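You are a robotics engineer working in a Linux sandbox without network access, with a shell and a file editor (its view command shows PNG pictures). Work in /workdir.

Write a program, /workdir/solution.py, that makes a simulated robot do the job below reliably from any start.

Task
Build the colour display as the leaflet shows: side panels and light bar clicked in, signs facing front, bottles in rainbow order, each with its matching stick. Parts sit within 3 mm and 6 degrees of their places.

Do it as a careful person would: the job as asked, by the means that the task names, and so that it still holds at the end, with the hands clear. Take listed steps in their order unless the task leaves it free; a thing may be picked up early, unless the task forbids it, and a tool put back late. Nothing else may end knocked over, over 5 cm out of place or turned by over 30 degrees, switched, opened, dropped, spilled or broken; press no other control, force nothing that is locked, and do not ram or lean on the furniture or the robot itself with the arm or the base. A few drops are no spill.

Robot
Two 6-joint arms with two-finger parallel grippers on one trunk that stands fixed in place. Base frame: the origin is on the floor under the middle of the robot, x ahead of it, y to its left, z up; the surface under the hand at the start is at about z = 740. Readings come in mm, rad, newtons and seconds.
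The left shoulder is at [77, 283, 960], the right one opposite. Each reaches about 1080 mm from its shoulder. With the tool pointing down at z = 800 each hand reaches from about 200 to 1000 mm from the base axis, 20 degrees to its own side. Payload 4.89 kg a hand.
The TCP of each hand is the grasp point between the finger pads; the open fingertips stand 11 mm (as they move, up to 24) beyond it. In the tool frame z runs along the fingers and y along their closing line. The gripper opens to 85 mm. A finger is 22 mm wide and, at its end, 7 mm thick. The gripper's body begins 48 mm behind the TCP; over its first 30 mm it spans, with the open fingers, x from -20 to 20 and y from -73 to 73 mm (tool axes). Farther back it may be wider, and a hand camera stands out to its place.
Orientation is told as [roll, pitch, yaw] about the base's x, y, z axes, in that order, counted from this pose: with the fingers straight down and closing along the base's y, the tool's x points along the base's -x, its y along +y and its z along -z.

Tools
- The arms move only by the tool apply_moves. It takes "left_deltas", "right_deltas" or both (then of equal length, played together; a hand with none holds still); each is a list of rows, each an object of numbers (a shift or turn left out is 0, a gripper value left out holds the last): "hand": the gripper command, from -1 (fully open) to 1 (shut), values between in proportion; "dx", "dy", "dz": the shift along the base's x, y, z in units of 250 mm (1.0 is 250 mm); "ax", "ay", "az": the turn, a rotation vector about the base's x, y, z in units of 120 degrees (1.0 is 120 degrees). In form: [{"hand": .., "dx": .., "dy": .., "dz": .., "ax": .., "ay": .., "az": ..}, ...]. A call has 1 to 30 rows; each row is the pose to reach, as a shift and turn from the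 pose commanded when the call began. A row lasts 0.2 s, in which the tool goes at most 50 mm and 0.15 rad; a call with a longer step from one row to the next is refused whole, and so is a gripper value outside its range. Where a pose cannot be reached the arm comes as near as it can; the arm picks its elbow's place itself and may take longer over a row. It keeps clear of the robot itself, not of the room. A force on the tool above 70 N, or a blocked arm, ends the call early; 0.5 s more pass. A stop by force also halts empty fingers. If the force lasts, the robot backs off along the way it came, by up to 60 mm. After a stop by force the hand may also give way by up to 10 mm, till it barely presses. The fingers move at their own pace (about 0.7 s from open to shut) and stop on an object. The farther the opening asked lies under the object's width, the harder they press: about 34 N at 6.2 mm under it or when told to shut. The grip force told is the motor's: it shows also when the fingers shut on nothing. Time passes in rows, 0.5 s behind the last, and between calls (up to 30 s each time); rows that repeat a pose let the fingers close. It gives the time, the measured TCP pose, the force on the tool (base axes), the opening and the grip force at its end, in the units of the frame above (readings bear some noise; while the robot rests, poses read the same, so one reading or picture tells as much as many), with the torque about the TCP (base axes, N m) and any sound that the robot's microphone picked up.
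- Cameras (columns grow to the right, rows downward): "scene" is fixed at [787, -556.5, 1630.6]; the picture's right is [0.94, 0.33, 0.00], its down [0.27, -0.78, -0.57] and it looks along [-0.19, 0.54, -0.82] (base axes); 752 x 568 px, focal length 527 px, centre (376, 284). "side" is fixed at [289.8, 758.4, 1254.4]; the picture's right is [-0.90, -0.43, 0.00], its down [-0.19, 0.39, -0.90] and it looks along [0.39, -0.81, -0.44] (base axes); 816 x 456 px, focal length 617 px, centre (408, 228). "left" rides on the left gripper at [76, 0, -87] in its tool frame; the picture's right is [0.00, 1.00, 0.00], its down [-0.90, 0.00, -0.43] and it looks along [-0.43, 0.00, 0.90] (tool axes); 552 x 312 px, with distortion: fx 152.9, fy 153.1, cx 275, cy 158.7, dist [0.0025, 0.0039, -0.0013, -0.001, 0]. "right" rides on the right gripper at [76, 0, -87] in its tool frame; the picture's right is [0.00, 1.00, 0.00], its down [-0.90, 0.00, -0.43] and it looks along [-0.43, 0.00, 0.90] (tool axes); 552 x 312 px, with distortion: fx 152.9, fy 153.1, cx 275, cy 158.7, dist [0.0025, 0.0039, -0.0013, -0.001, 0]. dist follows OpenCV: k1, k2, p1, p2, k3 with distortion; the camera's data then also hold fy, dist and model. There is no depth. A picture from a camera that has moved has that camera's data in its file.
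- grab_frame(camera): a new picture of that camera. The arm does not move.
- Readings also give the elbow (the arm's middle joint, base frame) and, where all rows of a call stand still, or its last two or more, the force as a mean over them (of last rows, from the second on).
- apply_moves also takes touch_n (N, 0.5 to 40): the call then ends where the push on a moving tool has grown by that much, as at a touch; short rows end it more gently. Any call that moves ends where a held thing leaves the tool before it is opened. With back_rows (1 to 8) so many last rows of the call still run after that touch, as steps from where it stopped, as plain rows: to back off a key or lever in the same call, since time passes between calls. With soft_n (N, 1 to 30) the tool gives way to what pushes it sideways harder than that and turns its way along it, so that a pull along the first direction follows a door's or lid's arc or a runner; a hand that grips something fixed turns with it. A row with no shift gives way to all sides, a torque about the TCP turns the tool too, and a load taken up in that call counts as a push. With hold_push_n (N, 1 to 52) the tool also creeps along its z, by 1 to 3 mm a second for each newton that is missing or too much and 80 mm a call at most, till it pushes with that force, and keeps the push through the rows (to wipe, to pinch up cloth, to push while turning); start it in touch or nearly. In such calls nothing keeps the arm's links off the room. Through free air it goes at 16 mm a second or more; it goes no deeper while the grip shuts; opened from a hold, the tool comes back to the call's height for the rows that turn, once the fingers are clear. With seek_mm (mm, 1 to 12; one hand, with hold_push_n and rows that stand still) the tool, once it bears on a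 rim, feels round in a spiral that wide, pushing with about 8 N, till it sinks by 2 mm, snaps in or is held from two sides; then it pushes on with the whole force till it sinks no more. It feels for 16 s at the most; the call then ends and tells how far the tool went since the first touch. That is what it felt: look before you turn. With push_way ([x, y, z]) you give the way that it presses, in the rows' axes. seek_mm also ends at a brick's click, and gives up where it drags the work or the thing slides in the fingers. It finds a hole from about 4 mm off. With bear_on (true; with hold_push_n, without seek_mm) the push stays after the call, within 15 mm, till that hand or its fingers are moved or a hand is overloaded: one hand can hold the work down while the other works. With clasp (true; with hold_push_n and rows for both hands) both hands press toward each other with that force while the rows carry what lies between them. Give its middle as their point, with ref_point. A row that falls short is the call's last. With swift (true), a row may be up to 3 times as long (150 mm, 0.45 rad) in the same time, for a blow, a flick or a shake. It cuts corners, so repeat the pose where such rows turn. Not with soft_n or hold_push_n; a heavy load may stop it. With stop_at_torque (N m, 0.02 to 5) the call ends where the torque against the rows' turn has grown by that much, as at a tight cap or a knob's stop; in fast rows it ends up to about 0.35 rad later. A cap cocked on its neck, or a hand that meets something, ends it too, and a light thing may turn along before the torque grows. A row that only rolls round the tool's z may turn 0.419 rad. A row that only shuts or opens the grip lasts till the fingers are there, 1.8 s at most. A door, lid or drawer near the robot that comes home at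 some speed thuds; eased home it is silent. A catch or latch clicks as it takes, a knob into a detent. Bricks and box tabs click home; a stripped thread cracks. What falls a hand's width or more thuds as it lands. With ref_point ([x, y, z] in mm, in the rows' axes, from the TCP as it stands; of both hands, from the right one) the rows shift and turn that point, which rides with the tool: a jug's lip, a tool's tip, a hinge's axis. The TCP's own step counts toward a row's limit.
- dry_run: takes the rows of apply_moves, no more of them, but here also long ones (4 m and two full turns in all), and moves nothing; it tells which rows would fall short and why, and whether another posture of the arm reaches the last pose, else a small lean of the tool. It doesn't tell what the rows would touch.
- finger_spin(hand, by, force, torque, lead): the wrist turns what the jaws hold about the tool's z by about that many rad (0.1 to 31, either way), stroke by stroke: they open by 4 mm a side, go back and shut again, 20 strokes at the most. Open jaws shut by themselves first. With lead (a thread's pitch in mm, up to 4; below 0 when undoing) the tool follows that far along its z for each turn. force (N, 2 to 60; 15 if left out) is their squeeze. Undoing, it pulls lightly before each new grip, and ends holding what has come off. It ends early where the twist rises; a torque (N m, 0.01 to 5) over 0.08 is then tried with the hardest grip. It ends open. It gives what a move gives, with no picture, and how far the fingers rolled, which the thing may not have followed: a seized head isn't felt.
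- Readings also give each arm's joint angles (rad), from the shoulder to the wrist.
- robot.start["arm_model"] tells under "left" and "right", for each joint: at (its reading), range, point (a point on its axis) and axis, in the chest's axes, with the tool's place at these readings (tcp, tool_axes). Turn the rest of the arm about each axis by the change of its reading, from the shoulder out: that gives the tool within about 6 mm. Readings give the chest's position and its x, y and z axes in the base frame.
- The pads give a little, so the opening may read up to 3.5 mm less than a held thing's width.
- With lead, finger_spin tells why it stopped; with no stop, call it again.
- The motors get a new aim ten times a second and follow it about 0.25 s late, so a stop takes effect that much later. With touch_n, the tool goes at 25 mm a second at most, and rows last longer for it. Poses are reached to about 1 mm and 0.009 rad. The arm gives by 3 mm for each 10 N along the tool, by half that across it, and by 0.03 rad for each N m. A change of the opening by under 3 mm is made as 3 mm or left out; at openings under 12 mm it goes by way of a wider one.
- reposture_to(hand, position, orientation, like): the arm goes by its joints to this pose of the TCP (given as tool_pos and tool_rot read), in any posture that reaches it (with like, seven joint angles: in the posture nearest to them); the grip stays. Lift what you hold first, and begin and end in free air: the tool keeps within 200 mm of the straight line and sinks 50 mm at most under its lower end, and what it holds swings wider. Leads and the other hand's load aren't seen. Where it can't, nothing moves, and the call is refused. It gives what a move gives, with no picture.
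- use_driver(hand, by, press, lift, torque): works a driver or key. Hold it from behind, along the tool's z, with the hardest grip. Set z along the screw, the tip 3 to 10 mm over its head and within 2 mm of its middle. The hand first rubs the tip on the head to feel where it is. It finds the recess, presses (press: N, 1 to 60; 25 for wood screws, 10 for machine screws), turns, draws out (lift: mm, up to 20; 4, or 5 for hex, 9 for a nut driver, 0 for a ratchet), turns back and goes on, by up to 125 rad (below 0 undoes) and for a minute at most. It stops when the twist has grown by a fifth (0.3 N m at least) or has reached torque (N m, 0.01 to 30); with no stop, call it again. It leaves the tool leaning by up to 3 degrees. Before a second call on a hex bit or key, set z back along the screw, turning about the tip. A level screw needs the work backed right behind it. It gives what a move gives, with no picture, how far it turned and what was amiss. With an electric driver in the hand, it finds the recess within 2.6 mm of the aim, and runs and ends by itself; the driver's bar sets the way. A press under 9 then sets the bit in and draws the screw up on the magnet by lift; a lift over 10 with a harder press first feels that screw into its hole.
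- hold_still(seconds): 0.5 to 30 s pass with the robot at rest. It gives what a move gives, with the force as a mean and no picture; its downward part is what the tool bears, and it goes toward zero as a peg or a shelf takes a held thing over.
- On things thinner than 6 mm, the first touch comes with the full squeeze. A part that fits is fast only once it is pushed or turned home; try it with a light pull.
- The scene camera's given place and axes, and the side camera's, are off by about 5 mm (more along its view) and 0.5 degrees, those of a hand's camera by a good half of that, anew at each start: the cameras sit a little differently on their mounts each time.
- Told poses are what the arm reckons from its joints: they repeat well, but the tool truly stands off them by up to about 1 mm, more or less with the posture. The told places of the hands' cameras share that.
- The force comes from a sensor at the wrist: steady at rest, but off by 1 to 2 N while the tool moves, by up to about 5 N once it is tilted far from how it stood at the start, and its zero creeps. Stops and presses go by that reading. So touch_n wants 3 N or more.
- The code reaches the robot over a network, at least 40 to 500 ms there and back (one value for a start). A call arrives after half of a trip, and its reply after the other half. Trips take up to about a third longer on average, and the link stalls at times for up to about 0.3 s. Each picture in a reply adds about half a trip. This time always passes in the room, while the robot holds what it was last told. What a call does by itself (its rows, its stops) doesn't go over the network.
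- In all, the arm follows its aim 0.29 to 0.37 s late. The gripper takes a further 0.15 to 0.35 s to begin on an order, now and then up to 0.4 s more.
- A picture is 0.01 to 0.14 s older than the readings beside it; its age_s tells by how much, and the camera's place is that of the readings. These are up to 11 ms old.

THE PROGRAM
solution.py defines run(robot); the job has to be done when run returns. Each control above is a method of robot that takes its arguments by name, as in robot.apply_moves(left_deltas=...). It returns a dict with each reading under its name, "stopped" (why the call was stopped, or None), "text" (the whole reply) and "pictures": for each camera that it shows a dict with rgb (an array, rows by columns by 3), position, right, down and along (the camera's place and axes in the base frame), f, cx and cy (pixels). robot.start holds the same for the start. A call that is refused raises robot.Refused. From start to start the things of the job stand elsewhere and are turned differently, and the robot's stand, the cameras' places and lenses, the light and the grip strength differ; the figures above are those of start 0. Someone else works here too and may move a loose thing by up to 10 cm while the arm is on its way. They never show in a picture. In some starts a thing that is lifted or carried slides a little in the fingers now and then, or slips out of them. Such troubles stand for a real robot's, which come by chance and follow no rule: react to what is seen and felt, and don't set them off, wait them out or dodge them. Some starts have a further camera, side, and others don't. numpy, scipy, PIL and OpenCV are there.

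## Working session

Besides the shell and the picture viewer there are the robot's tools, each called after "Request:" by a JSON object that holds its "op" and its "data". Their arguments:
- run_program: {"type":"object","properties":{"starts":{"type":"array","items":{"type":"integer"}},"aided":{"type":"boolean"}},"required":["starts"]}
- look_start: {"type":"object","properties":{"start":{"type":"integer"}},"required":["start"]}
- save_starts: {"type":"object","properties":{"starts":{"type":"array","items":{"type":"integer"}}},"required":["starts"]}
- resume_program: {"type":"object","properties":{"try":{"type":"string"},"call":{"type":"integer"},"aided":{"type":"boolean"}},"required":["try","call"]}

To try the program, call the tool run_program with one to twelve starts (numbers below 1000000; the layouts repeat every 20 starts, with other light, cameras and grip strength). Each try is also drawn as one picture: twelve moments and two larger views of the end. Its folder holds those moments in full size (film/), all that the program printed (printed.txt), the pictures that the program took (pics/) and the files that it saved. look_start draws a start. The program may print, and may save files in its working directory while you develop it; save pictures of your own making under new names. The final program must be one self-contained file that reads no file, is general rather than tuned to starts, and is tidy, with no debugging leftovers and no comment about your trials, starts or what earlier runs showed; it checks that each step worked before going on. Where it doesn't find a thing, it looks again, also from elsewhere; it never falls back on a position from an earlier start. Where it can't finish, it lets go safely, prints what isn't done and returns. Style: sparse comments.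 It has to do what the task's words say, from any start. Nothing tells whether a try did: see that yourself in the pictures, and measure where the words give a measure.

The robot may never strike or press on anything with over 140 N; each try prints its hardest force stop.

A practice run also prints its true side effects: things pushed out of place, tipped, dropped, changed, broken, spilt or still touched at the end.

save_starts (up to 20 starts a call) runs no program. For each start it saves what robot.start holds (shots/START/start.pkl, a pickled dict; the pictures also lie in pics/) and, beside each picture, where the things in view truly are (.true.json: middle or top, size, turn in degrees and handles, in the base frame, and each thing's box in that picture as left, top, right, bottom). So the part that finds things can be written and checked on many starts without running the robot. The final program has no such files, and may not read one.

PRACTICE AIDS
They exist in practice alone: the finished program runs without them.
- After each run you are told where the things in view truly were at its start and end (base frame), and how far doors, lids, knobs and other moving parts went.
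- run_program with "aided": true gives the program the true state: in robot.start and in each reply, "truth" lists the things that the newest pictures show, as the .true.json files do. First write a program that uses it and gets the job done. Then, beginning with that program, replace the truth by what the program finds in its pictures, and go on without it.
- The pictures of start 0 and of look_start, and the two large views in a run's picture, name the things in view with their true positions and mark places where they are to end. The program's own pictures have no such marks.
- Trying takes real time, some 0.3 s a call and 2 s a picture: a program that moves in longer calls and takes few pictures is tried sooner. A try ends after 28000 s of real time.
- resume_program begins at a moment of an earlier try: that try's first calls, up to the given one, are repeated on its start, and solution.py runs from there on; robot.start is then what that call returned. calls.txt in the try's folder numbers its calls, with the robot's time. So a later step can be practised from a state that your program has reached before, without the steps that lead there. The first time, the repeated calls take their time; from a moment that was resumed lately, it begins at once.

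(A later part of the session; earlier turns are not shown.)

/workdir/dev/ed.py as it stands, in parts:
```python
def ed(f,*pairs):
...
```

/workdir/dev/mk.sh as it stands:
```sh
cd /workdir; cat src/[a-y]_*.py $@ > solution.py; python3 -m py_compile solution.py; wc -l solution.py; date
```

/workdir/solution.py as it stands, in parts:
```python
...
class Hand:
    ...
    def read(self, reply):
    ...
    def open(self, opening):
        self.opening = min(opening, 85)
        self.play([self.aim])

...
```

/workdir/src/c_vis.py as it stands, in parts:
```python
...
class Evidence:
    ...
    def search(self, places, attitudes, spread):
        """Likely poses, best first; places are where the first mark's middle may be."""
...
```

```bash
cd /workdir && cat src/c_vis.py src/d_hand.py
```

```text
# ---------------------------------------------------------------- seeing

# hue, its spread, least saturation, least and most brightness
TINTS = {
    "red": (356, 10, 0.5, 25, 999), "orange": (19, 10, 0.56, 45, 999), "yellow": (51, 12, 0.52, 60, 999),
    "green": (133, 28, 0.32, 20, 999), "blue": (226, 14, 0.46, 30, 999), "purple": (272, 18, 0.36, 25, 999),
    "pink": (328, 20, 0.22, 90, 999), "plum": (326, 16, 0.3, 25, 240), "gold": (40, 12, 0.56, 30, 999),
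}


def ramp(value, middle, width):
    return np.clip(0.5 + (value - middle) / width, 0, 1)


def sample(image, uv, outside=0.0, method=cv2.INTER_LINEAR):
    flat = uv.reshape(-1, 2).astype(np.float32)
    rows = np.resize(flat, (len(flat) // 1024 + 1, 1024, 2))
    out = cv2.remap(image, rows, None, method, borderValue=outside)
    return out.reshape(-1, *image.shape[2:])[:len(flat)].reshape(*uv.shape[:-1], *image.shape[2:])


class View:
    """A picture from a hand's camera, with the grippers as they stood."""

    def __init__(self, picture, hand, grippers):
        self.hand, self.grippers = hand, grippers
        self.rgb = np.asarray(picture["rgb"], np.float32)
        self.told = pose(picture["position"])
        self.told[:3, :3] = Rotation.from_matrix(
            np.array([picture[k] for k in ("right", "down", "along")]).T).as_matrix()
        self.focal = np.array([picture["f"], picture.get("fy", picture["f"])])
        self.centre = np.array([picture["cx"], picture["cy"]]) - 0.5
        self.dist = picture.get("dist", [0] * 5)
        self.dazzled = (self.rgb.min(2) > 245).mean() > 0.25
        self.maps = {}

    @property
    def pose(self):
        return self.told @ self.hand.mount

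    def pixels(self, points):
        """Where points given in the camera's frame show."""
        k1, k2, p1, p2, k3 = self.dist
        x, y = (np.clip(points[..., i] / np.maximum(points[..., 2], 1e-3), -2.5, 2.5) for i in (0, 1))
        r = x * x + y * y
        s = np.maximum(1 + r * (k1 + r * (k2 + r * k3)), 0.8) + 2 * (p1 * y + p2 * x)
        return np.stack([x * s + p2 * r, y * s + p1 * r], -1) * self.focal + self.centre

    def project(self, points):
        return self.pixels(apply(inv(self.pose), points))

    def likeness(self, colour):
        """For each pixel, from 0 to 1, how much it looks like that colour."""
        if colour not in self.maps:
            rgb = cv2.GaussianBlur(self.rgb, (0, 0), 0.6) * np.float32(self.hand.balance)
            hue, sat, value = cv2.split(cv2.cvtColor(rgb, cv2.COLOR_RGB2HSV))
            if colour in TINTS:
                middle, spread, pale, dark, bright = TINTS[colour]
                like = (ramp(spread, abs((hue - middle + 180) % 360 - 180), 6) * ramp(sat, pale, 0.16)
                        * ramp(value, dark, 20) * ramp(bright, value, 40))
                if colour == "pink":
                    like *= ramp(0.6, sat, 0.12)
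            elif colour == "black":
                like = ramp(60, value, 40)
            else:
                like = ramp(0.26, sat, 0.12) * ramp(rgb[..., 0] / np.percentile(rgb.min(2), 98), 0.7, 0.16)
            self.maps[colour] = like.astype(np.float32)
        return self.maps[colour]

    def cover(self, things, margin):
        mask = np.zeros(self.rgb.shape[:2], np.uint8)
        for shape, T in things:
            for solid in shape.solids:
                points = apply(inv(self.pose) @ T, solid.corners)
                if points[:, 2].min() > 3:
                    cv2.fillConvexPoly(mask, cv2.convexHull(self.pixels(points).round().astype(np.int32)), 1)
        return cv2.dilate(mask, np.ones((2 * margin + 1,) * 2, np.uint8)) > 0


def hidden(points, eye, solid, margin):
    """Which points the solid, grown by the margin, hides from the eye."""
    normals, offsets = solid.planes[:, :3], solid.planes[:, 3] - margin
    start, rate = normals @ eye + offsets, (points - eye) @ normals.T
    if start.max() < 0:
        return np.zeros(len(points), bool)
    cross = -start / np.where(abs(rate) < 1e-9, 1e-9, rate)
    return np.where(rate <= -1e-9, cross, 0).max(1) < np.where(rate > -1e-9, cross, 1).min(1).clip(max=1)


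def outline(view, shape, T, others):
    """The shape's edge samples that this view should show: colour, point, direction, way out."""
    eye = apply(inv(T), view.pose[:3, 3])
    groups = []
    for solid in shape.solids:
        point, along, n, m = solid.edges.transpose(1, 0, 2)
        a, b = dot(n, unit(eye - point)), dot(m, unit(eye - point))
        keep = a * b < 0
        if solid.colour == "white":
            keep &= np.where(a > 0, n[:, 2], m[:, 2]) > 0.9
        if solid.colour:
            groups.append((solid, point[keep], along[keep], unit(n + m)[keep]))
    if len(shape.rims):
        groups.append((shape.solids[0], shape.rims[:, 0], shape.rims[:, 1], shape.rims[:, 3]))
    screens = [(*o, 1.5) for o in others] + [(*g, 2) for g in view.grippers]
    for owner, point, along, out in groups:
        uv = view.project(apply(T, point))
        keep = ((uv > 6) & (uv < np.array(view.rgb.shape[1::-1]) - 7)).all(1)
        for solid in shape.solids:
            if solid is not owner:
                keep &= ~hidden(point, eye, solid, 0.3 if solid.colour == owner.colour else -0.3)
        for screen, S, margin in screens:
            local, local_eye = apply(inv(S) @ T, point), apply(inv(S), view.pose[:3, 3])
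            for solid in screen.solids:
                keep[keep] = ~hidden(local[keep], local_eye, solid, margin)
        if keep.any():
            yield owner.colour, point[keep], along[keep], out[keep]


def find_edges(view, samples, C, reach):
    """Seeks each sample's edge within reach (pixels); C leads from the shape's frame to the camera's."""
    steps = np.arange(-reach - 2.5, reach + 2.51, 0.25)
    found = [np.zeros((0, 8))]
    for colour, point, along, out in samples:
        uv = view.pixels(apply(C, point))
        tangent = unit(view.pixels(apply(C, point + 0.1 * along)) - uv)
        normal = tangent[:, ::-1] * [1, -1]
        normal *= np.sign(dot(view.pixels(apply(C, point + 0.1 * out)) - uv, normal))[:, None]
        line = uv[:, None] + steps[:, None] * normal[:, None]
        rgb = sum(sample(view.rgb, line + k * tangent[:, None], method=cv2.INTER_CUBIC) for k in (-0.7, 0, 0.7)) / 3
        slope = -4 * ndimage.gaussian_filter1d(rgb, 2, axis=1, order=1)[:, 8:-8]
        if colour == "white":
            strength = slope.mean(2)
        else:
            strength = dot(slope, unit(rgb[:, 6:-10] - rgb[:, 16:])) / 1.7
        merit = strength * np.exp(-0.4 * (steps[8:-8] / reach) ** 2)
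        if colour in TINTS or colour == "black":
            like = sample(view.likeness(colour), line)
            merit *= np.clip(np.maximum(like[:, :-16], like[:, 4:-12]) - 0.7 * like[:, 16:], 0.2, 1)
        rows, best = np.arange(len(uv)), merit[:, 1:-1].argmax(1) + 1
        for _ in range(3):
            best = np.clip(best + np.stack([strength[rows, best + k] for k in (-1, 0, 1)]).argmax(0) - 1,
                           1, merit.shape[1] - 2)
        a, b, c = (strength[rows, best + k] for k in (-1, 0, 1))
        offset = steps[8 + best] + np.clip(0.125 * (a - c) / (a - 2 * b + c - 1e-6), -0.2, 0.2)
        weight = ramp(merit[rows, best], 6, 8) * (b >= a) * (b >= c)
        found.append(np.c_[point, uv + offset[:, None] * normal, normal, weight])
    return np.concatenate(found)


def fit(views, samples, placing, spread, reaches):
    """Finds the x (prior: 0 +- spread) for which placing(x), one matrix a view, lays the samples on edges.

    Gives x and the share of the samples that then lie on one.
    """
    spread = np.append(spread, 0.3) + 1e-4
    x = np.zeros(len(spread))

    def misses(x):
        # the last unknown is how much blur fattens the thing
        return np.concatenate([dot(v.pixels(apply(C, e[:, :3])) - e[:, 3:5], e[:, 5:7]) + x[-1]
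                               for v, C, e in zip(views, placing(x[:-1]), edges)])

    for reach in reaches:
        edges = [find_edges(v, s, C, reach) for v, s, C in zip(views, samples, placing(x[:-1]))]
        trust = np.concatenate(edges)[:, 7]
        miss = misses(x)
        slopes = np.stack([(misses(x + d) - miss) / 1e-3 for d in 1e-3 * np.eye(len(x))], 1)
        for _ in range(4):
            weight = 3 * trust / (1 + (miss / (0.25 * reach)) ** 2)
            x = x - np.linalg.solve(slopes.T * weight @ slopes + np.diag(spread ** -2),
                                    slopes.T @ (weight * miss) + x / spread ** 2)
            miss = misses(x)
    return x[:-1], (trust * (abs(miss) < 0.8)).sum() / (len(miss) + 5)


def refine(shape, T, views, others, spread, about=None, reaches=(4, 2.5, 1.5, 1.5)):
    """Fits a pose to the pictures' edges; spread (mm, degrees) is in the axes of the frame `about`."""
    about = T if about is None else about
    cameras = [inv(v.pose) @ about for v in views]
    rest = inv(about) @ T
    samples = [list(outline(v, shape, T, others)) for v in views]
    x, share = fit(views, samples, lambda x: np.array(cameras) @ nudge(x) @ rest, spread, reaches)
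    return about @ nudge(x) @ rest, share


def calibrate(hand, views, T):
    """Finds how the camera truly sits on the hand, and the base's pose with it."""
    for reaches in ((7, 5, 4), (3, 2, 1.5, 1.5)):
        cameras = np.array([inv(v.pose) @ T for v in views])
        samples = [list(outline(v, BASE, T, [])) for v in views]
        x, share = fit(views, samples, lambda x: inv(nudge(x[:6])) @ cameras @ nudge(x[6:]),
                       [4, 4, 4, 0.5, 0.5, 0.5, 8, 8, 8, 0, 0, 3], reaches)
        hand.mount, T = hand.mount @ nudge(x[:6]), T @ nudge(x[6:])
    top = apply(T, BASE.marks[0][2])
    white = np.concatenate([sample(v.rgb, v.project(top)) for v in views])
    white = np.median(white[white.min(1) > 120], axis=0)
    hand.balance = white.mean() / white
    return T, share


class Evidence:
    """Rates poses of a shape by its marks' colours. What grippers and known things cover doesn't count."""

    def __init__(self, shape, views, others):
        self.shape, self.views, self.maps = shape, views, {}
        for view, colour in product(views, {mark[0] for mark in shape.marks}):
            alike = [o for o in others if colour == "white" or o[0].solids[0].colour != "white"]
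            free = ~(view.cover(view.grippers, 2) | view.cover(alike, 1))
            if view.dazzled:
                free = free * (0 if colour == "white" else 0.3)
            self.maps[view, colour] = np.float32(np.dstack([view.likeness(colour) * free, free]))

    def seen(self, colour, points):
        """Summed likeness and summed weight at the points; near views count more."""
        total = 0
        for view in self.views:
            local = apply(inv(view.pose).astype(np.float32), points.astype(np.float32))
            weight = np.minimum(1, 220 ** 2 / dot(local, local))[..., None]
            total = total + weight * sample(self.maps[view, colour], view.pixels(local))
        return total

    def rate(self, poses):
        """About 1 for a perfect match, 0 for none."""
        score = 0
        for colour, weight, points in self.shape.marks:
            total = self.seen(colour, points @ poses[:, :3, :3].transpose(0, 2, 1) + poses[:, None, :3, 3]).mean(1)
            score = score + weight * total[:, 0] / (total[:, 1] + 0.05 * len(self.views))
        return score / sum(max(mark[1], 0) for mark in self.shape.marks)

    def climb(self, T, spread, about=None):
        """The best pose near T, and its rating."""
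        about = moved(T, T[:3, :3] @ self.shape.marks[0][2].mean(0)) if about is None else about
        rest, rng = inv(about) @ T, np.random.default_rng(0)
        middle, spread = np.zeros(6), np.array(spread, float)
        for _ in range(6):
            tries = middle + spread * rng.normal(size=(200, 6))
            best = tries[np.argsort(-self.rate(about @ nudge(tries) @ rest))[:25]]
            middle, spread = best.mean(0), 0.7 * best.std(0) + 0.3 * spread
        T = about @ nudge(middle) @ rest
        return T, self.rate(T[None])[0]

    def search(self, places, attitudes, spread):
        """Likely poses, best first; places are where the first mark's middle may be."""
        colour, _, points = self.shape.marks[0]
        total = self.seen(colour, places)
        likeness = total[:, 0] / (total[:, 1] + 0.1 * len(self.views))
        places = places[np.argsort(-likeness)[:np.clip((likeness > 0.4).sum(), 30, 60000 // len(attitudes))]]
        poses = np.repeat(np.array(attitudes)[:, None], len(places), 1)
        poses[..., :3, 3] = places - poses[..., :3, :3] @ points.mean(0)
        scores = np.concatenate([self.rate(batch) for batch in poses])
        poses, found = poses.reshape(-1, 4, 4), []
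        for _ in range(4):
            T = poses[scores.argmax()]
            found.append(self.climb(T, spread))
            scores[(norm(poses[:, :3, 3] - T[:3, 3], axis=1) < 20) & (poses[:, :3, 0] @ T[:3, 0] > 0)] = -1
        return sorted(found, key=lambda f: -f[1])


# ---------------------------------------------------------------- moving

def blend(A, B, share):
    """A tool pose between A and B, turning the way that keeps the wrist off its stop."""
    turns = [heading(T @ DOWN) for T in (A, B)]
    swings = [gap(pose(yaw=turn) @ DOWN, T)[1] for turn, T in zip(turns, (A, B))]
    at, turn, swing = ((1 - share) * a + share * b for a, b in ((A[:3, 3], B[:3, 3]), turns, swings))
    return moved(pose(at, yaw=turn) @ DOWN, turn=swing)


def line(A, B, step):
    shift, turn = gap(A, B)
    turn = max(norm(turn), np.radians(abs(heading(A @ DOWN) - heading(B @ DOWN))))
    count = int(np.ceil(max(norm(shift) / step, turn / 0.12, 1e-3)))
    return [blend(A, B, i / count) for i in range(1, count + 1)]


class Ground:
    """Heights of the known things, seen from above."""

    CELL = 2.5

    def __init__(self, things, floor, margin):
        self.heights = np.full((480, 800), floor)
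        for shape, T in things:
            points = apply(T, shape.skin)
            np.maximum.at(self.heights, self.cells(points), points[:, 2])
        self.heights = ndimage.maximum_filter(self.heights, 1 + 2 * round(margin / self.CELL))

    def cells(self, points):
        return tuple(np.clip((points[:, :2] + (0, 1000)) / self.CELL, 0, (479, 799)).astype(int).T)

    def lift(self, points):
        """How far the points must rise to be clear."""
        return (self.heights[self.cells(points)] - points[:, 2]).max()


class Hand:
    """One arm. `aim` is the pose last commanded, `grip` the tool's pose in the held part's frame."""

    def __init__(self, robot, side):
        self.robot, self.side = robot, side
        self.outward = 1 if side == "left" else -1
        self.shoulder = np.array(robot.start["arm_model"][side]["point"][0][:2])
        self.mount, self.balance, self.dazzled = np.eye(4), np.ones(3), False
        self.part, self.grip, self.clicked = None, None, False
        self.read(robot.start)
        self.aim, self.opening = self.pose, 85

    def read(self, reply):
        self.pose = pose(reply[self.side + "_tool_pos"], *np.degrees(reply[self.side + "_tool_rot"])) @ DOWN
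        self.width = reply[self.side + "_width"]
        self.joints = reply[self.side + "_joint angles"]
        heard = reply["text"].partition("heard")[2]
        self.clicked |= "snap" in heard or "click" in heard
        if self.part:
            self.part.pose = self.pose @ inv(self.grip)
            if self.width < 1.5 or "left the tool" in (reply["stopped"] or ""):
                self.part, self.aim = None, self.pose
                raise Failed("it left the fingers")

    def rows(self, path):
        keys = ("dx", "dy", "dz", "ax", "ay", "az", "hand")
        steps = [np.r_[shift / 250, np.degrees(turn) / 120, 1 - self.opening / 42.5]
                 for shift, turn in (gap(self.aim, T) for T in path)]
        return {self.side + "_deltas": [dict(zip(keys, step.tolist())) for step in steps]}

    def play(self, path, **options):
        """Runs along the poses; tells whether something stopped it."""
        for first in range(0, len(path), 30):
            piece = path[first:first + 30]
            reply = self.robot.apply_moves(**self.rows(piece), **options)
            self.aim = piece[-1]
            self.read(reply)
            if reply["stopped"]:
                nearest = min(piece, key=lambda T: norm(gap(T, self.pose)[0]))
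                self.aim = moved(nearest, UP * gap(nearest, self.pose)[0])
                return True
        return False

    def arrived(self, goal):
        shift, turn = gap(goal, self.pose)
        return norm(shift) < 1.8 and norm(turn) < 0.02

    def settle(self):
        """Makes the commanded pose known again after a contact or a shortfall."""
        goal = moved(self.pose, 3 * UP)
        angles = Rotation.from_matrix((goal @ DOWN)[:3, :3]).as_euler("xyz")
        try:
            reply = self.robot.reposture_to(hand=self.side, position=goal[:3, 3].tolist(),
                                            orientation=angles.tolist(), like=list(self.joints))
        except self.robot.Refused:
            self.aim = self.pose
        else:
            self.aim = goal
            self.read(reply)

    def follow(self, path, exact=True):
        if self.play(path):
            raise Failed("the arm was stopped on its way")
        if not self.arrived(path[-1]):
            self.settle()
            if exact and (self.play(line(self.aim, path[-1], 20)) or not self.arrived(path[-1])):
                self.settle()
                raise Failed("it is out of reach")

    def shift(self, by, step=20, **options):
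        return self.play(line(self.aim, moved(self.aim, by), step), **options)

    def feel(self, down, step=2.2):
        return self.shift(-down * UP, step, touch_n=4)

    def press(self, force):
        self.play([self.aim] * 8, hold_push_n=force, push_way=[0, 0, -1])
        self.aim = moved(self.aim, UP * (gap(self.aim, self.pose)[0] - 0.4 * force))

    def open(self, opening):
        self.opening = min(opening, 85)
        self.play([self.aim])

    def close_on(self, part, grip, width):
        self.open(0)
        if not max(width - 3.5, 1.5) < self.width < width + 2.5:
            self.open(max(width, self.width) + 12)
            raise Failed("the fingers didn't get it")
        self.part, self.grip = part, grip

    def let_go(self):
        part, self.part = self.part, None
        self.open(self.width + part.clearance)

    def reaches(self, *path):
        return "every row is in reach" in self.robot.dry_run(**self.rows(path))["text"]

    @property
    def shape(self):
        return gripper(2 * round(self.width / 2))
```

```bash
cd /workdir && sed -n 1,330p src/e_job.py
```

```text
# ---------------------------------------------------------------- the job

# the leaflet leans behind the kit
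BACKDROP = Shape([Solid(None, np.r_[grid((200, 340), across(480), 0), grid(340, across(480), 260)])])
FALLEN = [pose(yaw=yaw) @ pose(**side) for yaw in range(0, 360, 12)
          for side in ({}, {"roll": 90}, {"pitch": 90}, {"pitch": -90})]


class Job:
    def __init__(self, robot):
        self.robot = robot
        self.hands = [Hand(robot, "left"), Hand(robot, "right")]
        self.base = Part("base", BASE, None, (0, 0, 0), 0)
        self.parts = leaflet(self.base)
        self.holders = []
        self.done = set()

    # ---- getting about

    def other(self, hand):
        return self.hands[hand is self.hands[0]]

    def things(self, without=None):
        parts = [p for p in [self.base] + self.parts if p is not without and p.pose is not None]
        return [(p.shape, p.pose) for p in parts] + [(shape, self.base.pose @ T) for shape, T in self.holders]

    def ground(self, without, margin, extra=()):
        return Ground(self.things(without) + list(extra), self.base.pose[2, 3], margin)

    def travel(self, hand, goal, exact=True):
        """Goes to the goal by a low way that is clear of the known things. An inexact goal may be raised."""
        ground = self.ground(hand.part, 10, [(BACKDROP, self.base.pose)])
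        body = np.r_[hand.shape.skin[::7], gripper(2 * round(hand.opening / 2)).skin[::7]]
        if hand.part:
            body = np.r_[hand.shape.skin[::7], apply(inv(hand.grip), hand.part.shape.skin[::3])]

        def lift(T):
            return max(0, ground.lift(apply(T, body)) + 20)

        if not exact:
            goal = moved(goal, UP * lift(goal))
        front, ways = -self.base.pose[:3, 0], []
        for first, last in product((0, 45, 90, 135) if hand.part else (0, 90), repeat=2):
            a, b = moved(hand.aim, first * front), moved(goal, last * front)
            way = [hand.aim] + line(hand.aim, a, 12) + line(a, b, 12) + line(b, goal, 12)
            at = np.array([T[:3, 3] for T in way])
            run = np.r_[0, norm(np.diff(at[:, :2], axis=0), axis=1).cumsum()]
            needed = at[:, 2] + [lift(T) for T in way]
            heights = (needed - 2 * np.maximum(abs(run - run[:, None]) - 12, 0)).max(1)
            cost = len(way) * (heights.mean() - at[:, 2].min() + 40) + 10 * heights.max()
            ways.append((cost, [moved(T, UP * (z - T[2, 3])) for T, z in zip(way, heights)]))
        way = min(ways, key=lambda w: w[0])[1]
        path = line(hand.aim, way[0], 40) + [way[0]]
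        for T, after in zip(way, way[1:] + way[-1:]):
            shift, turn = gap(path[-1], after)
            if norm(shift) > 40 or norm(turn) > 0.12 or T is way[-1]:
                path += line(path[-1], T, 45)
        hand.follow(path + [way[-1]] + line(way[-1], goal, 30) + [goal], exact)

    def park(self, hand):
        spot = self.base.pose @ pose((-130, 480 * hand.outward, 220)) @ DOWN
        if norm(gap(spot, hand.pose)[0]) > 50:
            self.travel(hand, spot, exact=False)

    def back_off(self, hand, by=60):
        hand.shift(UP * by)
        hand.settle()

    def by_nearness(self, *poses):
        return sorted(self.hands, key=lambda h: max(norm(T[:2, 3] - h.shoulder) for T in poses) + 120 * h.dazzled)

    # ---- looking

    def view(self, hand, reply=None):
        reply = reply or self.robot.grab_frame(camera=hand.side)
        return View(reply["pictures"][hand.side], hand, [(h.shape, h.pose) for h in self.hands])

    def look(self, hand, at, pitch=-10, yaw=0):
        """A picture with the shut fingers at this place in the base's frame."""
        hand.opening = 0
        self.travel(hand, self.base.pose @ pose(at, pitch=pitch, yaw=yaw) @ DOWN, exact=False)
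        return self.view(hand)

    def look_round(self, hand, part, offsets):
        points = apply(inv(self.base.pose) @ part.pose, part.shape.skin)
        top = np.r_[points[:, :2].mean(0), points[:, 2].max()]
        return [self.look(hand, top + (x, y * hand.outward, z)) for x, y, z in offsets]

    def survey(self, hand):
        self.park(self.other(hand))
        spots = [(-30, -150, 175, -10), (90, 80, 175, 10), (-30, 200, 155, -10), (90, 270, 175, 0), (-30, 350, 155, -10)]
        return [self.look(hand, (x, y * hand.outward, z), pitch) for x, y, z, pitch in spots]

    def find_base(self):
        views = [self.view(hand, self.robot.start) for hand in self.hands]
        places = grid(np.arange(300, 1000, 10), np.arange(-500, 500, 10), 765)
        for x in (500, 700, None):
            found = Evidence(BASE, views, []).search(
                places, [pose(yaw=yaw) for yaw in range(-90, 90, 10)], (5, 5, 0, 0, 0, 3))
            fits = [refine(BASE, found[0][0] @ pose(yaw=yaw), [view], [], (8, 8, 8, 0, 0, 3))
                    for view in views for yaw in (0, 180)]
            T, share = max(fits, key=lambda f: f[1])
            if share > 0.6:
                self.base.pose = T
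                return
            for hand in self.hands if x else ():
                hand.follow(line(hand.aim, pose((x, 200 * hand.outward, 1080)) @ DOWN, 40), exact=False)
                views.append(self.view(hand))
        raise Failed("the base isn't to be seen")

    def calibrate(self, hand):
        self.park(self.other(hand))
        side = hand.outward
        views = [self.look(hand, (0, 100 * side, 215), 15)]
        self.base.pose = refine(BASE, self.base.pose, views, [], (8, 8, 8, 0, 0, 3), reaches=(7, 4, 2))[0]
        for rise in (0, 25):
            spots = [(0, 50 * side, 22, 0), (10, -20 * side, -25, 0), (0, 60, 0, 90), (0, -60, 0, -90)]
            views += [self.look(hand, (x, y, 100 + rise), pitch, yaw) for x, y, pitch, yaw in spots]
            self.base.pose, share = calibrate(hand, views, self.base.pose)
            hand.dazzled = np.mean([view.dazzled for view in views]) > 0.5
            if share > (0.35 if hand.dazzled else 0.7):
                return views
        raise Failed("the %s camera doesn't show the base clearly" % hand.side)

    def measure(self, part, T, views):
        """The pose near T that fits the pictures best, and the share of its edges that they show."""
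        others = self.things(part)
        if tilt(T) > 12:
            return refine(part.shape, T, views, others, (3, 3, 3, 8, 8, 4 * part.play[2]), T @ pose(part.middle))
        upright = pose(T[:3, 3], yaw=heading(T))
        if abs(T[2, 3] - self.base.pose[2, 3] - part.stand) < 3.5:
            upright[2, 3] = self.base.pose[2, 3] + part.stand
        return favour_first([refine(part.shape, upright @ pose((0, 0, 0), *lean), views, others, (2, 2, 0.3, *part.play))
                             for lean in part.leans])

    def spot(self, part, views, fallen):
        """Seeks the part all over the board, standing or in any pose; tells whether it was found."""
        part.pose = None
        evidence = Evidence(part.shape, views, [t for t in self.things() if t[0].marks])
        xs, ys = np.arange(-200, 280, 4), np.arange(-480, 480, 4)
        level = part.stand + part.shape.marks[0][2][:, 2].mean()
        found = evidence.search(apply(self.base.pose, grid(xs, ys, level)),
                                [self.base.pose @ pose(yaw=yaw) for yaw in part.turns],
                                (3, 3, 0, 0, 0, 3 * (len(part.turns) > 1)))
        found = [(*self.measure(part, T, views), rating) for T, rating in found[:2] if rating > 0.2]
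        if fallen:
            guesses = evidence.search(apply(self.base.pose, grid(xs, ys, np.arange(-7, 125, 5))), FALLEN,
                                      (3, 3, 3, 10, 10, 10))
            found += [(*refine(part.shape, T, views, [], (3, 3, 3, 8, 8, 4 * part.play[2]), T @ pose(part.middle)),
                       rating - 0.1) for T, rating in guesses if rating > 0.25]
        if found:
            part.pose = max(found, key=lambda f: f[1] + f[2])[0]
        return bool(found)

    def take_stock(self):
        self.find_base()
        views = [view for hand in self.hands for view in self.calibrate(hand) + self.survey(hand)]
        for part in sorted(self.parts, key=lambda p: -len(p.shape.skin)):
            if self.spot(part, views, False) and part.holder:
                foot = part.shape.skin[part.shape.skin[:, 2] < part.holder - 1]
                holder = Shape([slab(None, *np.ptp(foot[:, :2], axis=0) + 10, (-part.stand, part.holder))])
                self.holders.append((holder, inv(self.base.pose) @ part.pose))
        panels = [p for p in self.parts[:2] if p.pose is not None]
        for panel, T in zip(panels, sorted((p.pose for p in panels), key=lambda T: T[1, 3])):
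            panel.pose = T

    def seek(self, part):
        """Finds a part that isn't where it was: first round there, then everywhere."""
        views = []
        if part.pose is not None:
            hand = self.by_nearness(part.pose)[0]
            self.park(self.other(hand))
            x, y, _ = apply(inv(self.base.pose) @ part.pose, part.middle)
            views += [self.look(hand, (x + dx, y + dy, 130)) for dx, dy in ((-40, 90), (60, 0), (-40, -90))]
            if self.spot(part, views, True):
                return
        if not self.spot(part, views + [view for hand in self.hands for view in self.survey(hand)], True):
            raise Failed("it isn't to be seen")

    def follow_board(self, views, on):
        """The board slides easily and takes everything on it along."""
        T, share = refine(BASE, self.base.pose, views, self.things(self.base), (2, 2, 0.4, 0, 0, 0.3))
        if share > 0.4:
            slide = T @ inv(self.base.pose)
            for part in [self.base] + self.parts:
                if part.pose is not None and all(hand.part is not part for hand in self.hands):
                    part.pose = slide @ part.pose
        if on is not self.base:
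            T, share = refine(on.shape, on.pose, views, self.things(on), (1, 1, 0.4, 0, 0, 0.2))
            if share > 0.4:
                on.pose = T

    def inspect_grip(self, hand):
        """Has the other hand look at how the held part sits in the fingers."""
        part, eye = hand.part, self.other(hand)
        views = [self.view(hand)]
        x, y, z = apply(inv(self.base.pose) @ part.pose, part.middle)
        eye.opening = 0
        for dx, dy, roll, pitch in ((-20, 165, -25, 0), (-130, 130, -20, -20)):
            at = (x + dx, y + dy * eye.outward, z + 50)
            self.travel(eye, self.base.pose @ pose(at, roll * eye.outward, pitch) @ DOWN, exact=False)
            views.append(self.view(eye))
        self.park(eye)
        self.follow_board(views, part.on)
        self.fit_grip(hand, views, (2, 0.2, 3, 0.4, 4, 0.2), (0, -6, 6), 0.35)

    def fit_grip(self, hand, views, spread, turns, least):
        """Fits how the held part sits in the fingers; it may have slid down or turned between them."""
        part, pads = hand.part, hand.pose @ pose((0, 0, 12))
        guesses = [(pads @ pose(pitch=turn) @ inv(pads) @ part.pose, spread) for turn in turns]
        guesses += [(moved(part.pose, -slide * UP), np.maximum(spread, (0, 0, 2, 0, 0, 0))) for slide in (4, 8, 12, 16)]
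        T, share = favour_first([refine(part.shape, T, views, self.things(part), spread, pads, (3, 2, 1.5, 1.5))
                                 for T, spread in guesses])
        if share > least:
            part.pose, hand.grip = T, inv(T) @ hand.pose

    # ---- taking

    def plan(self, part):
        """A hand, a turn of the part's frame and a grip that serve both where it stands and at its seat."""
        ground = self.ground(part, 0)
        opened = gripper(2 * round(part.width / 2) + 14).skin
        for hand in self.by_nearness(part.pose, part.seat) if tilt(part.pose) < 35 else ():
            self.park(self.other(hand))
            options = []
            for turn, grip in product(part.alike, part.grips):
                take, put = part.pose @ pose(yaw=turn) @ grip, part.seat @ grip
                twists = [heading(T @ DOWN) + 20 * hand.outward for T in (take, put)]
                cost = (50 * max(0, ground.lift(apply(take, opened))) + 3 * tilt(grip @ DOWN)
                        + max(map(abs, twists)) + 2 * abs(turn) * (turn < 180))
                options.append((cost, turn, grip, take, put))
            for _, turn, grip, take, put in sorted(options, key=lambda o: o[0])[:3]:
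                if hand.reaches(moved(take, 45 * UP), take, blend(take, moved(put, 90 * UP), 0.5),
                                moved(put, (part.depth + 25) * UP), put):
                    return hand, turn, grip
        return None

    def take(self, part):
        """Looks at the part from close by and grips it; False if it isn't there."""
        plan = self.plan(part)
        if not plan:
            return self.take_fallen(part)
        hand, turn, grip = plan
        part.pose = part.pose @ pose(yaw=turn)
        aside = -90 if abs(grip[1, 1]) > 0.5 else 0
        views = self.look_round(hand, part, [(-10, aside, 60)])
        hand.opening = part.width + 14
        self.travel(hand, moved(part.pose @ grip, 60 * UP), exact=False)
        views.append(self.view(hand))
        self.follow_board(views, self.base)
        T, share = self.measure(part, part.pose, views)
        if share < (0.2 if hand.dazzled else 0.7 if isinstance(part, Shelf) else 0.42):
            return False
        part.pose = T
        if part.in_seat() and not part.clicks:
            return True
        if tilt(T) < 3:
            square = pose(apply(T, (0, 0, grip[2, 3] - 12)), yaw=heading(T)) @ pose((0, 0, 12 - grip[2, 3]))
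            grip = inv(T) @ square @ grip
        above = moved(T @ grip, 40 * UP)
        hand.follow(line(hand.aim, above, 20) + [above])
        if hand.shift(-40 * UP, 5, touch_n=8):
            raise Failed("the fingers met something")
        hand.close_on(part, grip, part.width)
        return True

    def take_fallen(self, part):
        """Picks up a part that lies, and passes it to the other hand's proper grip."""
        giver = self.by_nearness(part.pose)[0]
        taker = self.other(giver)
        self.park(taker)
        views = self.look_round(giver, part, [(-20, 60, 50), (70, 0, 50), (-20, -60, 50)])
        T, share = self.measure(part, part.pose, views)
        if share < 0.3:
            return False
        part.pose = T
        floor = min(self.base.pose[2, 3], apply(T, part.shape.skin)[:, 2].min())
        ground = Ground(self.things(part), floor, 0)
        options = []
        for (pinch, width), pitch, yaw in product(part.pinches, range(0, 360, 10), (0, 180)):
            tool = T @ pinch @ pose(pitch=pitch) @ pose((0, 0, 10 - fingertip(width)), yaw=yaw)
            if tilt(tool @ DOWN) < 50:
                lift = max(0, ground.lift(apply(tool, gripper(width + 10).skin)))
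                if lift < 11:
                    for grip in part.grips:
                        meeting, cost = self.meeting(giver, inv(T) @ tool, grip)
                        cost += tilt(tool @ DOWN) + 200 * abs(tool[2, 1]) + 0.2 * abs(heading(tool @ DOWN))
                        options.append((cost, tool, width, lift, meeting, grip))
        for _, tool, width, lift, meeting, grip in sorted(options, key=lambda o: o[0])[:12]:
            if giver.reaches(moved(tool, 60 * UP), tool) and giver.reaches(meeting @ inv(T) @ tool):
                break
        else:
            raise Failed("it lies where the fingers can't get at it")
        giver.opening = width + 10
        self.travel(giver, moved(tool, 35 * UP))
        if giver.feel(35):
            giver.shift(UP * (0.6 + fingertip(width) - fingertip(width + 10)))
        giver.close_on(part, inv(T) @ giver.pose, width)
        self.back_off(giver, 40)
        self.travel(giver, meeting @ giver.grip)
        self.pass_over(giver, taker, grip)
        return True

    def meeting(self, giver, held, grip):
        """A pose of the part in which both tools point down and at each other, and how awkward it is."""
        a, b = held[:3, 2], grip[:3, 2]
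        sideways = np.array([0, -giver.outward, 0])
        T = np.eye(4)
        T[:3, :3] = Rotation.align_vectors([-UP, sideways], [unit(a + b), unit(a - b)])[0].as_matrix()
        T[:3, 3] = (self.base.pose[0, 3] - 70, 0, self.base.pose[2, 3] + 230) - apply(T, grip[:3, 3])
        hands = [apply(T @ g, gripper(20).skin[::40]) for g in (held, grip)]
        room = norm(hands[0][:, None] - hands[1], axis=2).min()
        twist = max(abs(heading(T @ g @ DOWN)) for g in (held, grip))
        return T, 20 * max(0, 20 - room) + 3 * max(0, twist - 120) + 60 * abs(a @ b) + tilt(grip @ DOWN)

    def pass_over(self, giver, taker, grip):
        part = giver.part
        taker.opening = part.width + 24
        self.travel(taker, part.pose @ grip @ pose((0, 0, -70)))
        views = [self.view(taker), self.view(giver)]
        pads = giver.pose @ pose((0, 0, 20))
        T = Evidence(part.shape, views, []).climb(part.pose, (1.5, 0.3, 1.5, 2, 5, 1), pads)[0]
        T = max((refine(part.shape, start, views, [], (2, 0.5, 2, 4, 6, 1), pads) for start in (part.pose, T)),
                key=lambda f: f[1])[0]
        giver.grip = inv(T) @ giver.pose
        before = T @ grip @ pose((0, 0, -45))
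        taker.follow(line(taker.aim, before, 20) + line(before, T @ grip, 10))
        taker.close_on(part, grip, part.width)
```

```bash
cd /workdir && sed -n 331,800p src/e_job.py; cat src/z_dev.py; cat dev/sum.py dev/ed.py
```

```text
        giver.let_go()
        giver.open(giver.width + 6)
        giver.shift(-60 * giver.aim[:3, 2])
        self.park(giver)
        self.travel(taker, moved(part.seat @ grip, (part.depth + 30) * UP))
        self.inspect_grip(taker)

    # ---- putting

    def height(self, part):
        return gap(part.seat, part.pose)[0][2]

    def aim_foot(self, hand, offset, height):
        """The pose to command for the foot to be at this offset from its seat, given how the tool truly tilts."""
        part = hand.part
        foot = hand.aim[:3, 3] + hand.pose[:3, :3] @ inv(hand.grip)[:3, 3]
        shift = apply(part.seat, (*offset, 0)) - foot
        return moved(hand.aim, (*shift[:2], height - self.height(part)))

    def hover(self, hand):
        part = hand.part
        return moved(part.seat @ pose(pitch=part.lean_in) @ hand.grip, (part.depth + 20) * UP)

    def lower(self, hand, offset, start):
        """Feels down at this offset from the seat; gives the height over it at which the part stops."""
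        hand.play(line(hand.aim, self.aim_foot(hand, offset, start), 10))
        hand.feel(self.height(hand.part) + hand.part.sink)
        return self.height(hand.part)

    def feel_in(self, hand):
        """Dabs the part round its seat, likeliest place first, till it sinks in; False if it doesn't."""
        part = hand.part
        offsets = grid(across(3, 31), across(3, 31), 0)[:, :2]
        covers = np.prod(ramp(0.55, abs(offsets[:, None] - offsets), 0.5), axis=2)
        doubt = 1.9 - 1.0 * abs(hand.grip[:2, 1])
        belief = (1 + norm(offsets / doubt, axis=1) ** 2) ** -2.5
        start = self.height(part)
        for _ in range(9):
            height = self.lower(hand, offsets[(covers @ belief).argmax()], start)
            if height < part.depth - 3:
                return True
            if height > part.depth + 2:
                break
            missed = apply(inv(part.seat), part.pose[:3, 3])[:2]
            belief *= 1 - 0.9 * covers[norm(offsets - missed, axis=1).argmin()]
            start = height + 4
        return False

    def put(self, hand):
        part = hand.part
        self.travel(hand, self.hover(hand))
        views = [self.view(hand)]
        self.follow_board(views, part.on)
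        if isinstance(part, (Stick, Bottle, Shelf)):
            self.fit_grip(hand, views, (0.5, 0.15, 0.3, 1, 0.7, 0.2), (0,), 0.5)
        hand.clicked = False
        for _ in range(4):
            hand.play(line(hand.aim, self.hover(hand), 20))
            if self.feel_in(hand):
                return
            self.back_off(hand, 20)
            self.inspect_grip(hand)
        raise Failed("it doesn't go in")

    def click_in(self, hand):
        part = hand.part
        if not hand.clicked:
            hand.press(24)
            hand.shift(UP * gap(hand.aim, hand.pose)[0], 5)
        hand.let_go()
        part.pose = part.seat
        self.back_off(hand)
        for y in (0, -50, 50) if isinstance(part, Bar) else (0, 0):
            if not hand.clicked:
                hand.opening = 0
                self.travel(hand, part.seat @ pose((0, y, 2 * part.middle[2] + 40), yaw=heading(hand.grip @ DOWN))
                            @ DOWN)
                hand.feel(25)
                proud = apply(inv(part.seat) @ hand.pose, (0, 0, fingertip(0)))[2] - 2 * part.middle[2]
                if abs(proud) > 5:
                    raise Failed("it isn't in its seat")
                hand.press(50)
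                self.back_off(hand)

    def release(self, hand):
        part = hand.part
        if part.clicks:
            return self.click_in(hand)
        if part.sink > 0 and self.height(part) > 2:
            hand.shift(-UP * (self.height(part) + 3), 1.5, touch_n=10)
        hand.let_go()
        part.pose = part.seat
        hand.shift(70 * (-hand.aim[:3, 2] if isinstance(part, Sign) else UP))
        hand.settle()

    def mount(self, part):
        if part.pose is None or not self.take(part):
            self.seek(part)
            return False
        for hand in self.hands:
            if hand.part:
                hand.shift(20 * UP, 6)
                self.put(hand)
                self.release(hand)
                return self.check(part, [self.view(hand)])
        return True

    def stand_up(self, part):
        """Sweeps a part that leans in its slot upright, against the slot's wall, without gripping it."""
        hand = self.by_nearness(part.seat)[0]
        self.park(self.other(hand))

        def at(x, rise=0):
            tips = part.seat @ pose((x, 0, height + rise), pitch=pitch)
            return tips @ pose(yaw=-yaw * hand.outward) @ DOWN @ pose((0, 0, -fingertip(narrow)))

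        for _ in range(4):
            height, pitch, yaw, hand.opening, narrow, strokes = part.sweeps[0]
            self.travel(hand, at(0.5, 32))
            views = [self.view(hand)]
            self.follow_board(views, part.on)
            if self.check(part, views) and part.straight():
                return True
            if abs((inv(part.seat) @ part.pose)[1, 2]) > 0.06:
                height, pitch, yaw, hand.opening, narrow, strokes = part.sweeps[-1]
                self.travel(hand, at(0.5, 32))
            hand.follow([at(0.5, 20)] * 2)
            if not hand.feel(20, 4):
                hand.open(narrow)
                for x in strokes:
                    hand.play(line(hand.aim, at(x), 1 if narrow < 10 else 2) + [at(x)], touch_n=4)
                hand.open(narrow + 10)
            self.back_off(hand, 29)
        return False

    def check(self, part, views):
        """Whether the pictures show the part in its seat."""
        others = self.things(part)
        fits = [refine(part.shape, part.seat @ pose((0, 0, 5), *lean) @ pose((0, 0, -5)), views, others,
                       (0.4, 0.4, 0.3, 0.7, 0.7, 0.2), reaches=(2, 1.5)) for lean in part.leans]
        part.pose, share = max(fits, key=lambda f: f[1])
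        return part.clicks or (share > 0.25 and part.in_seat())

    def free_hands(self):
        """Sets down whatever is held and raises the hands."""
        for hand in self.hands:
            if hand.part:
                try:
                    hand.feel(200, 4)
                except Failed:
                    pass
                hand.let_go()
            if hand.pose[2, 3] < self.base.pose[2, 3] + 200:
                self.back_off(hand)

    def attempt(self, action, part, tries):
        for _ in range(tries):
            try:
                if action(part):
                    return True
            except (Failed, self.robot.Refused) as trouble:
                print("%s: %s" % (part.name, trouble))
                self.free_hands()
        return False

    def review(self):
        """Looks the display over and strikes off the parts that turn out not to be in their seats."""
        views = []
        for hand in self.hands:
            self.park(self.other(hand))
            views += [self.look(hand, (x, y * hand.outward, z)) for x, y, z in ((-10, 50, 210), (-60, 170, 170))]
        self.follow_board(views, self.parts[3] if self.parts[3] in self.done else self.base)
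        self.done = {part for part in self.done if self.check(part, views)}

    def assemble(self):
        for _, step in groupby(self.parts, lambda p: (type(p), p.on)):
            step = [part for part in step if part not in self.done]
            for part in step:
                needs = self.parts[:2] if isinstance(part, Shelf) else [part.on]
                if self.done.issuperset(set(needs) - {self.base}) and self.attempt(self.mount, part, 7):
                    self.done.add(part)
            if step and isinstance(step[0], Stick):
                for part in self.parts:
                    if part in self.done and part.sweeps and part.on is step[0].on:
                        self.attempt(self.stand_up, part, 2)

    def build(self):
        for hand in self.hands:
            hand.settle()
        self.take_stock()
        for _ in range(3):
            self.assemble()
            for part in self.parts:
                if part in self.done and not part.straight():
                    self.attempt(self.stand_up, part, 2)
            self.review()
            if not self.amiss():
                break
        for hand in self.hands:
            self.park(hand)

    def amiss(self):
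        return [part.name for part in self.parts if not (part in self.done and part.straight())]


def run(robot):
    job = Job(robot)
    try:
        job.build()
    except (Failed, robot.Refused) as trouble:
        print("Stopped:", trouble)
        if job.base.pose is not None:
            job.free_hands()
    missing = job.amiss()
    print("Not done: " + ", ".join(missing) if missing else "The display is built.")


# ---- development overlay
import pickle, time, traceback
np.set_printoptions(precision=2,suppress=True,linewidth=200)
LOG=open('log.txt','w'); ST=dict(t=0,truth={},job=None,n=0); SH=[]
def log(*a): print('%.0f'%ST['t'],*a,file=LOG,flush=True)
def e6(T): return np.r_[T[:3,3],Rotation.from_matrix(T[:3,:3]).as_euler('xyz',degrees=True)].round(1)
def tname(p): return {'shelf':'upper display shelf'}.get(p.name,p.name.replace(' bottle',' tester bottle').replace(' stick',' tester stick'))
def err(p,T=None):
    t=ST['truth'].get(tname(p)); T=p.pose if T is None else T
    if not t or T is None: return ''
    return 'ERR %s tilt %s/%.1f'%((apply(T,p.middle)-t['centre']).round(1),t['tilt'],tilt(T))
def wrap(cls,name,after=None,before=None):
    f=getattr(cls,name)
    def g(s,*a,**k):
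        if before: before(s,*a,**k)
        r=f(s,*a,**k)
        if after: after(r,s,*a,**k)
        return r
    setattr(cls,name,g)
def truth(r):
    held=[tname(h.part) for h in ST['job'].hands if h.part] if ST['job'] else []
    for t in r.get('truth') or []:
        o=ST['truth'].get(t['name'])
        if o and t['name'] not in held and (norm(np.subtract(o['centre'],t['centre']))>2.5 or abs(o['tilt']-t['tilt'])>2): log('  MOVED',t['name'],np.subtract(t['centre'],o['centre']),t['yaw'],t['tilt'])
        ST['truth'][t['name']]=t
def onread(s,r):
    ST['t']=r['t']; s.F=np.array(r[s.side+'_wrist_force']); truth(r)
    x=[l[:110] for l in r['text'].split('\n') if not l.startswith(('left','right','chest','t:')) and 'as much as was asked' not in l]
    if x and r['t']: log('  SAYS',s.side,*x)
wrap(Hand,'read',before=onread)
def rel(p): return e6(inv(ST['job'].base.pose)@p.pose) if p.pose is not None else None
_view=Job.view
def view(s,hand,reply=None):
    reply=reply or s.robot.grab_frame(camera=hand.side); truth(reply)
    p=dict(reply['pictures'][hand.side]); p.update(name=len(SH),cam=hand.side,tp=hand.pose[:3,3],tR=hand.pose[:3,:3],w=hand.width,hands={g.side:(g.pose,g.width) for g in s.hands},truth=list(ST['truth'].values()),t=ST['t'],poses={q.name:q.pose for q in [s.base]+s.parts},mounts={g.side:(g.mount,g.balance) for g in s.hands})
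    SH.append(p); v=_view(s,hand,reply); v.name=p['name']; return v
Job.view=view
_refine=refine
def refine(shape,T,views,*a,**k):
    r=_refine(shape,T,views,*a,**k); who=[f.name for f in traceback.extract_stack() if f.name[0]!='<' and f.name!='g'][-2]
    log('    fit',who,shape.solids[0].colour,[v.name for v in views][:4],e6(inv(T)@r[0]),'%.2f'%r[1]); return r
wrap(Job,'calibrate',lambda r,s,h:log('CAL',h.side,e6(s.base.pose),e6(h.mount),h.balance,h.dazzled))
wrap(Job,'spot',lambda r,s,p,v,f:log('SPOT',p.name,r,rel(p),err(p)))
wrap(Evidence,'search',lambda r,s,*a:log('    search',[(e6(T).round().tolist(),round(float(q),2)) for T,q in r[:3]]))
wrap(Job,'mount',before=lambda s,p:log('MOUNT',p.name,rel(p)))
wrap(Job,'stand_up',before=lambda s,p:log('SWEEP',p.name,err(p)))
wrap(Job,'seek',before=lambda s,p:log('SEEK',p.name))
wrap(Job,'check',lambda r,s,p,v:log('  CHECK',p.name,r,e6(inv(p.seat)@p.pose),err(p)))
wrap(Hand,'close_on',lambda r,s,p,g,w:log('  GRIP',s.side,p.name,s.width,rel(p),e6(g@DOWN),err(p)))
wrap(Hand,'let_go',before=lambda s,*a:s.part and log('  LETGO',s.part.name,e6(inv(s.part.seat)@s.part.pose),s.F,err(s.part)))
wrap(Hand,'play',lambda r,s,p,**k:r and not s.part and log('  STOP',s.side,s.F,gap(p[-1],s.pose)[0]))
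wrap(Hand,'press',lambda r,s,f:log('  PRESS',f,s.F,s.pose[:3,3]))
wrap(Hand,'reaches',lambda r,s,*p:r or log('  NOREACH',s.side,[e6(T@DOWN).round().tolist() for T in (p[0],p[-1])]))
wrap(Hand,'arrived',lambda r,s,g:r or log('  OFF',s.side,e6(g@DOWN),*gap(g,s.pose)))
wrap(Job,'lower',lambda r,s,h,o,st:log('  DAB',h.part.name,o,e6(inv(h.part.seat)@h.part.pose),h.F,err(h.part)))
wrap(Job,'inspect_grip',lambda r,s,h:log('  INSPECT',h.part.name,e6(h.grip@DOWN),err(h.part)))
wrap(Job,'fit_grip',lambda r,s,h,*a:log('  HELD',h.part.name,e6(h.grip@DOWN),err(h.part)))
wrap(Job,'build',before=lambda s:ST.update(job=s))
_free=Job.free_hands
def free(s): log('TROUBLE',traceback.format_exc().strip().split('\n')[-1][:200],[f.name for f in traceback.extract_tb(__import__('sys').exc_info()[2]) if f.name!='g']); _free(s)
Job.free_hands=free
_run=run
def run(robot):
    try: _run(robot)
    finally: log('END',{k.replace(' tester',''):t['tilt'] for k,t in ST['truth'].items() if t['tilt']>1}); log('CPU',time.process_time()); pickle.dump(SH,open('shots.pkl','wb'))
import sys,re,glob
for d in sorted(glob.glob('/workdir/runs/%s*'%sys.argv[1])):
    print('==',d.split('/')[-1]); dabs={}; tg={}
    for l in open(d+'/log.txt'):
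        l=l.rstrip(); w=l.split()
        if len(w)<2: continue
        k=w[1]
        if k=='DAB': n=' '.join(l.split('[')[0].split()[2:]); dabs[n]=dabs.get(n,0)+1
        if (k=='CAL' and 'True' in l) or k in('TROUBLE','SEEK','INSPECT','NOREACH','OFF','END','STOP') or (k=='CHECK' and ' False ' in l) or (k=='SAYS' and 'snap' not in l) or (k=='SPOT' and (' False ' in l or int(w[0])>150)): print(re.sub(r' +',' ',l.replace('<run_path>.',''))[:170])
    print('dabs',{k:v for k,v in dabs.items() if v>1})
    txt=open(d+'/log.txt').read(); print('sweeps',[(b.split()[0],len(re.findall('CHECK',re.split(r'MOUNT|fit follow_board white \[\d+,',b)[0]))-1) for b in txt.split('SWEEP')[1:] if len(re.findall('CHECK',re.split(r'MOUNT|fit follow_board white \[\d+,',b)[0]))!=2-('header' in b[:9])], txt.count('SWEEP'))
def ed(f,*pairs):
    p='/workdir/src/'+f; s=open(p).read()
    for a,b in zip(pairs[::2],pairs[1::2]):
        if isinstance(a,tuple):
            assert s.count(a[0])==1,(s.count(a[0]),a[0]); i=s.index(a[0]); j=s.index(a[1],i+1) if a[1] else len(s); s=s[:i]+b+s[j:]
        else:
            assert s.count(a)==1,(s.count(a),a); s=s.replace(a,b)
    open(p,'w').write(s)
```

```bash
cd /workdir && python3 - <<'E'
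import sys; sys.path.insert(0,'dev')
from ed import ed
ed('c_vis.py','''def calibrate(hand, views, T):''','''def favour_first(fits):
    """The first of these fits, unless another is clearly better."""
    return max(fits, key=lambda f: f[1] + 0.15 * (f is fits[0]))


def calibrate(hand, views, T):''')
E
cat > dev/names.py <<'E'
import symtable,builtins,sys,re
src=open('/workdir/solution.py').read()
top=symtable.symtable(src,'s','exec')
G={s.get_name() for s in top.get_symbols() if s.is_assigned() or s.is_imported() or s.is_namespace()}|set(dir(builtins))
def walk(t):
    for s in t.get_symbols():
        if s.is_global() and s.is_referenced() and s.get_name() not in G: print('UNDEFINED',s.get_name(),'in',t.get_name())
    for c in t.get_children(): walk(c)
walk(top)
main=src.split('# ---- development overlay')[0]
attrs=set(re.findall(r'\b(?:self|hand|part|giver|taker|eye|view|job)\.(\w+)',main))
for a in attrs:
    if not re.search(r'def %s\b|\b%s\b[\w\., ]* = '%(a,a),main): print('ATTR?',a)
for n in re.findall(r'def (\w+)',main):
    if len(re.findall(r'\b%s\b'%n,main))<2 and n not in('run','__init__'): print('UNUSED',n)
for i,l in enumerate(main.split('\n')):
    if len(l)>120: print('LONG',i+1,len(l))
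E
echo 'cd /workdir; cat src/[a-y]_*.py $@ > solution.py; python3 -m py_compile solution.py; python3 dev/names.py; wc -l solution.py; date' > dev/mk.sh; bash dev/mk.sh src/z_dev.py; nproc; free -g; df -h /workdir | tail -1; cat dev/h.py
```

```text
LONG 816 121
LONG 858 121
1335 solution.py
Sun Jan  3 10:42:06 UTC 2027
2
               total        used        free      shared  buff/cache   available
Mem:               3           0           3           0           0           3
Swap:              0           0           0
/dev/vda        252G  3.3G   78G   5% /
import glob,pickle,time,sys
exec(''.join(open(f).read() for f in sorted(glob.glob('/workdir/src/[a-y]_*.py'))))
from vis import save,tile,up
np.set_printoptions(precision=2,suppress=True,linewidth=170)
class FH:
    def __init__(s): s.mount=np.eye(4); s.balance=np.ones(3)
def load(run):
    H={'left':FH(),'right':FH()}; V={}
    for p in pickle.load(open(f'/workdir/runs/{run}/shots.pkl','rb')):
        if p['cam'] not in H: continue
        T=np.eye(4); T[:3,:3]=p['tR']; T[:3,3]=p['tp']
        g=[(gripper(round(w)),P) for P,w in p['hands'].values()] if 'hands' in p else [(gripper(round(p['w'])),T)]
        v=View(p,H[p['cam']],g); v.tool=T; v.truth={t['name']:t for t in p.get('truth') or []}; v.name=p['name']; V[p['name']]=v
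    return H,V
def e6(T): return np.r_[T[:3,3],Rotation.from_matrix(T[:3,:3]).as_euler('xyz',degrees=True)]
def draw(v,shape,T,others=(),s=3,crop=True,pad=15,reach=1.5):
    im=up(v.rgb.clip(0,255).astype(np.uint8),s); S=list(outline(v,shape,T,others))
    e=find_edges(v,S,inv(v.pose)@T,reach); uv=v.project(apply(T,e[:,:3]))
    for a,b,w in zip(uv,e[:,3:5],e[:,7]):
        a=tuple(((a+.5)*s-.5).round().astype(int)); b=tuple(((b+.5)*s-.5).round().astype(int))
        if w>.3: cv2.line(im,a,b,(255,255,0),1)
        cv2.circle(im,a,1 if s>3 else 0,(0,255,0) if w>.3 else (255,0,0),-1)
    if crop:
        q=v.project(apply(T,shape.skin)); lo=(q.min(0)-pad).clip(0).astype(int)*s; hi=(q.max(0)+pad).astype(int)*s; im=im[lo[1]:hi[1],lo[0]:hi[0]]
    return im[::-1,::-1].copy()
RUNS9=(('009_start13',(647,0)),('009_start2',(697,50)),('009_start9',(697,-150)),('009_start18',(647,-100)))
def cal9(run,b):
    H,V=load(run)
    for s in H: T,sh=calibrate(H[s],[V[s[0]+'c%d'%i] for i in range(5)],pose([*b,749]))
    return H,V,T
BOT=dict(red=(10,210),yellow=(10,265),blue=(10,320),purple=(-55,185),pink=(-55,235),orange=(-55,290),green=(-55,345))
STK=dict(yellow=(-68,-195),pink=(-68,-241),green=(-68,-287),red=(-68,-333),blue=(-18,-218),orange=(-18,-264),purple=(-18,-310))
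def load2(run):
    S=pickle.load(open(f'/workdir/runs/{run}/shots.pkl','rb')); H,V=load(run)
    for k,(m,b) in S[-1]['mounts'].items(): H[k].mount,H[k].balance=m,b
    for p in S: V[p['name']].poses=p['poses']; V[p['name']].t=p['t']; V[p['name']].cam=p['cam']
    return V
_b=Part('base',BASE,None,(0,0,0),0); PARTS={p.name:p for p in [_b]+leaflet(_b)}
def things(v,without=None): return [(PARTS[n].shape,T) for n,T in v.poses.items() if n!=without and T is not None]
```

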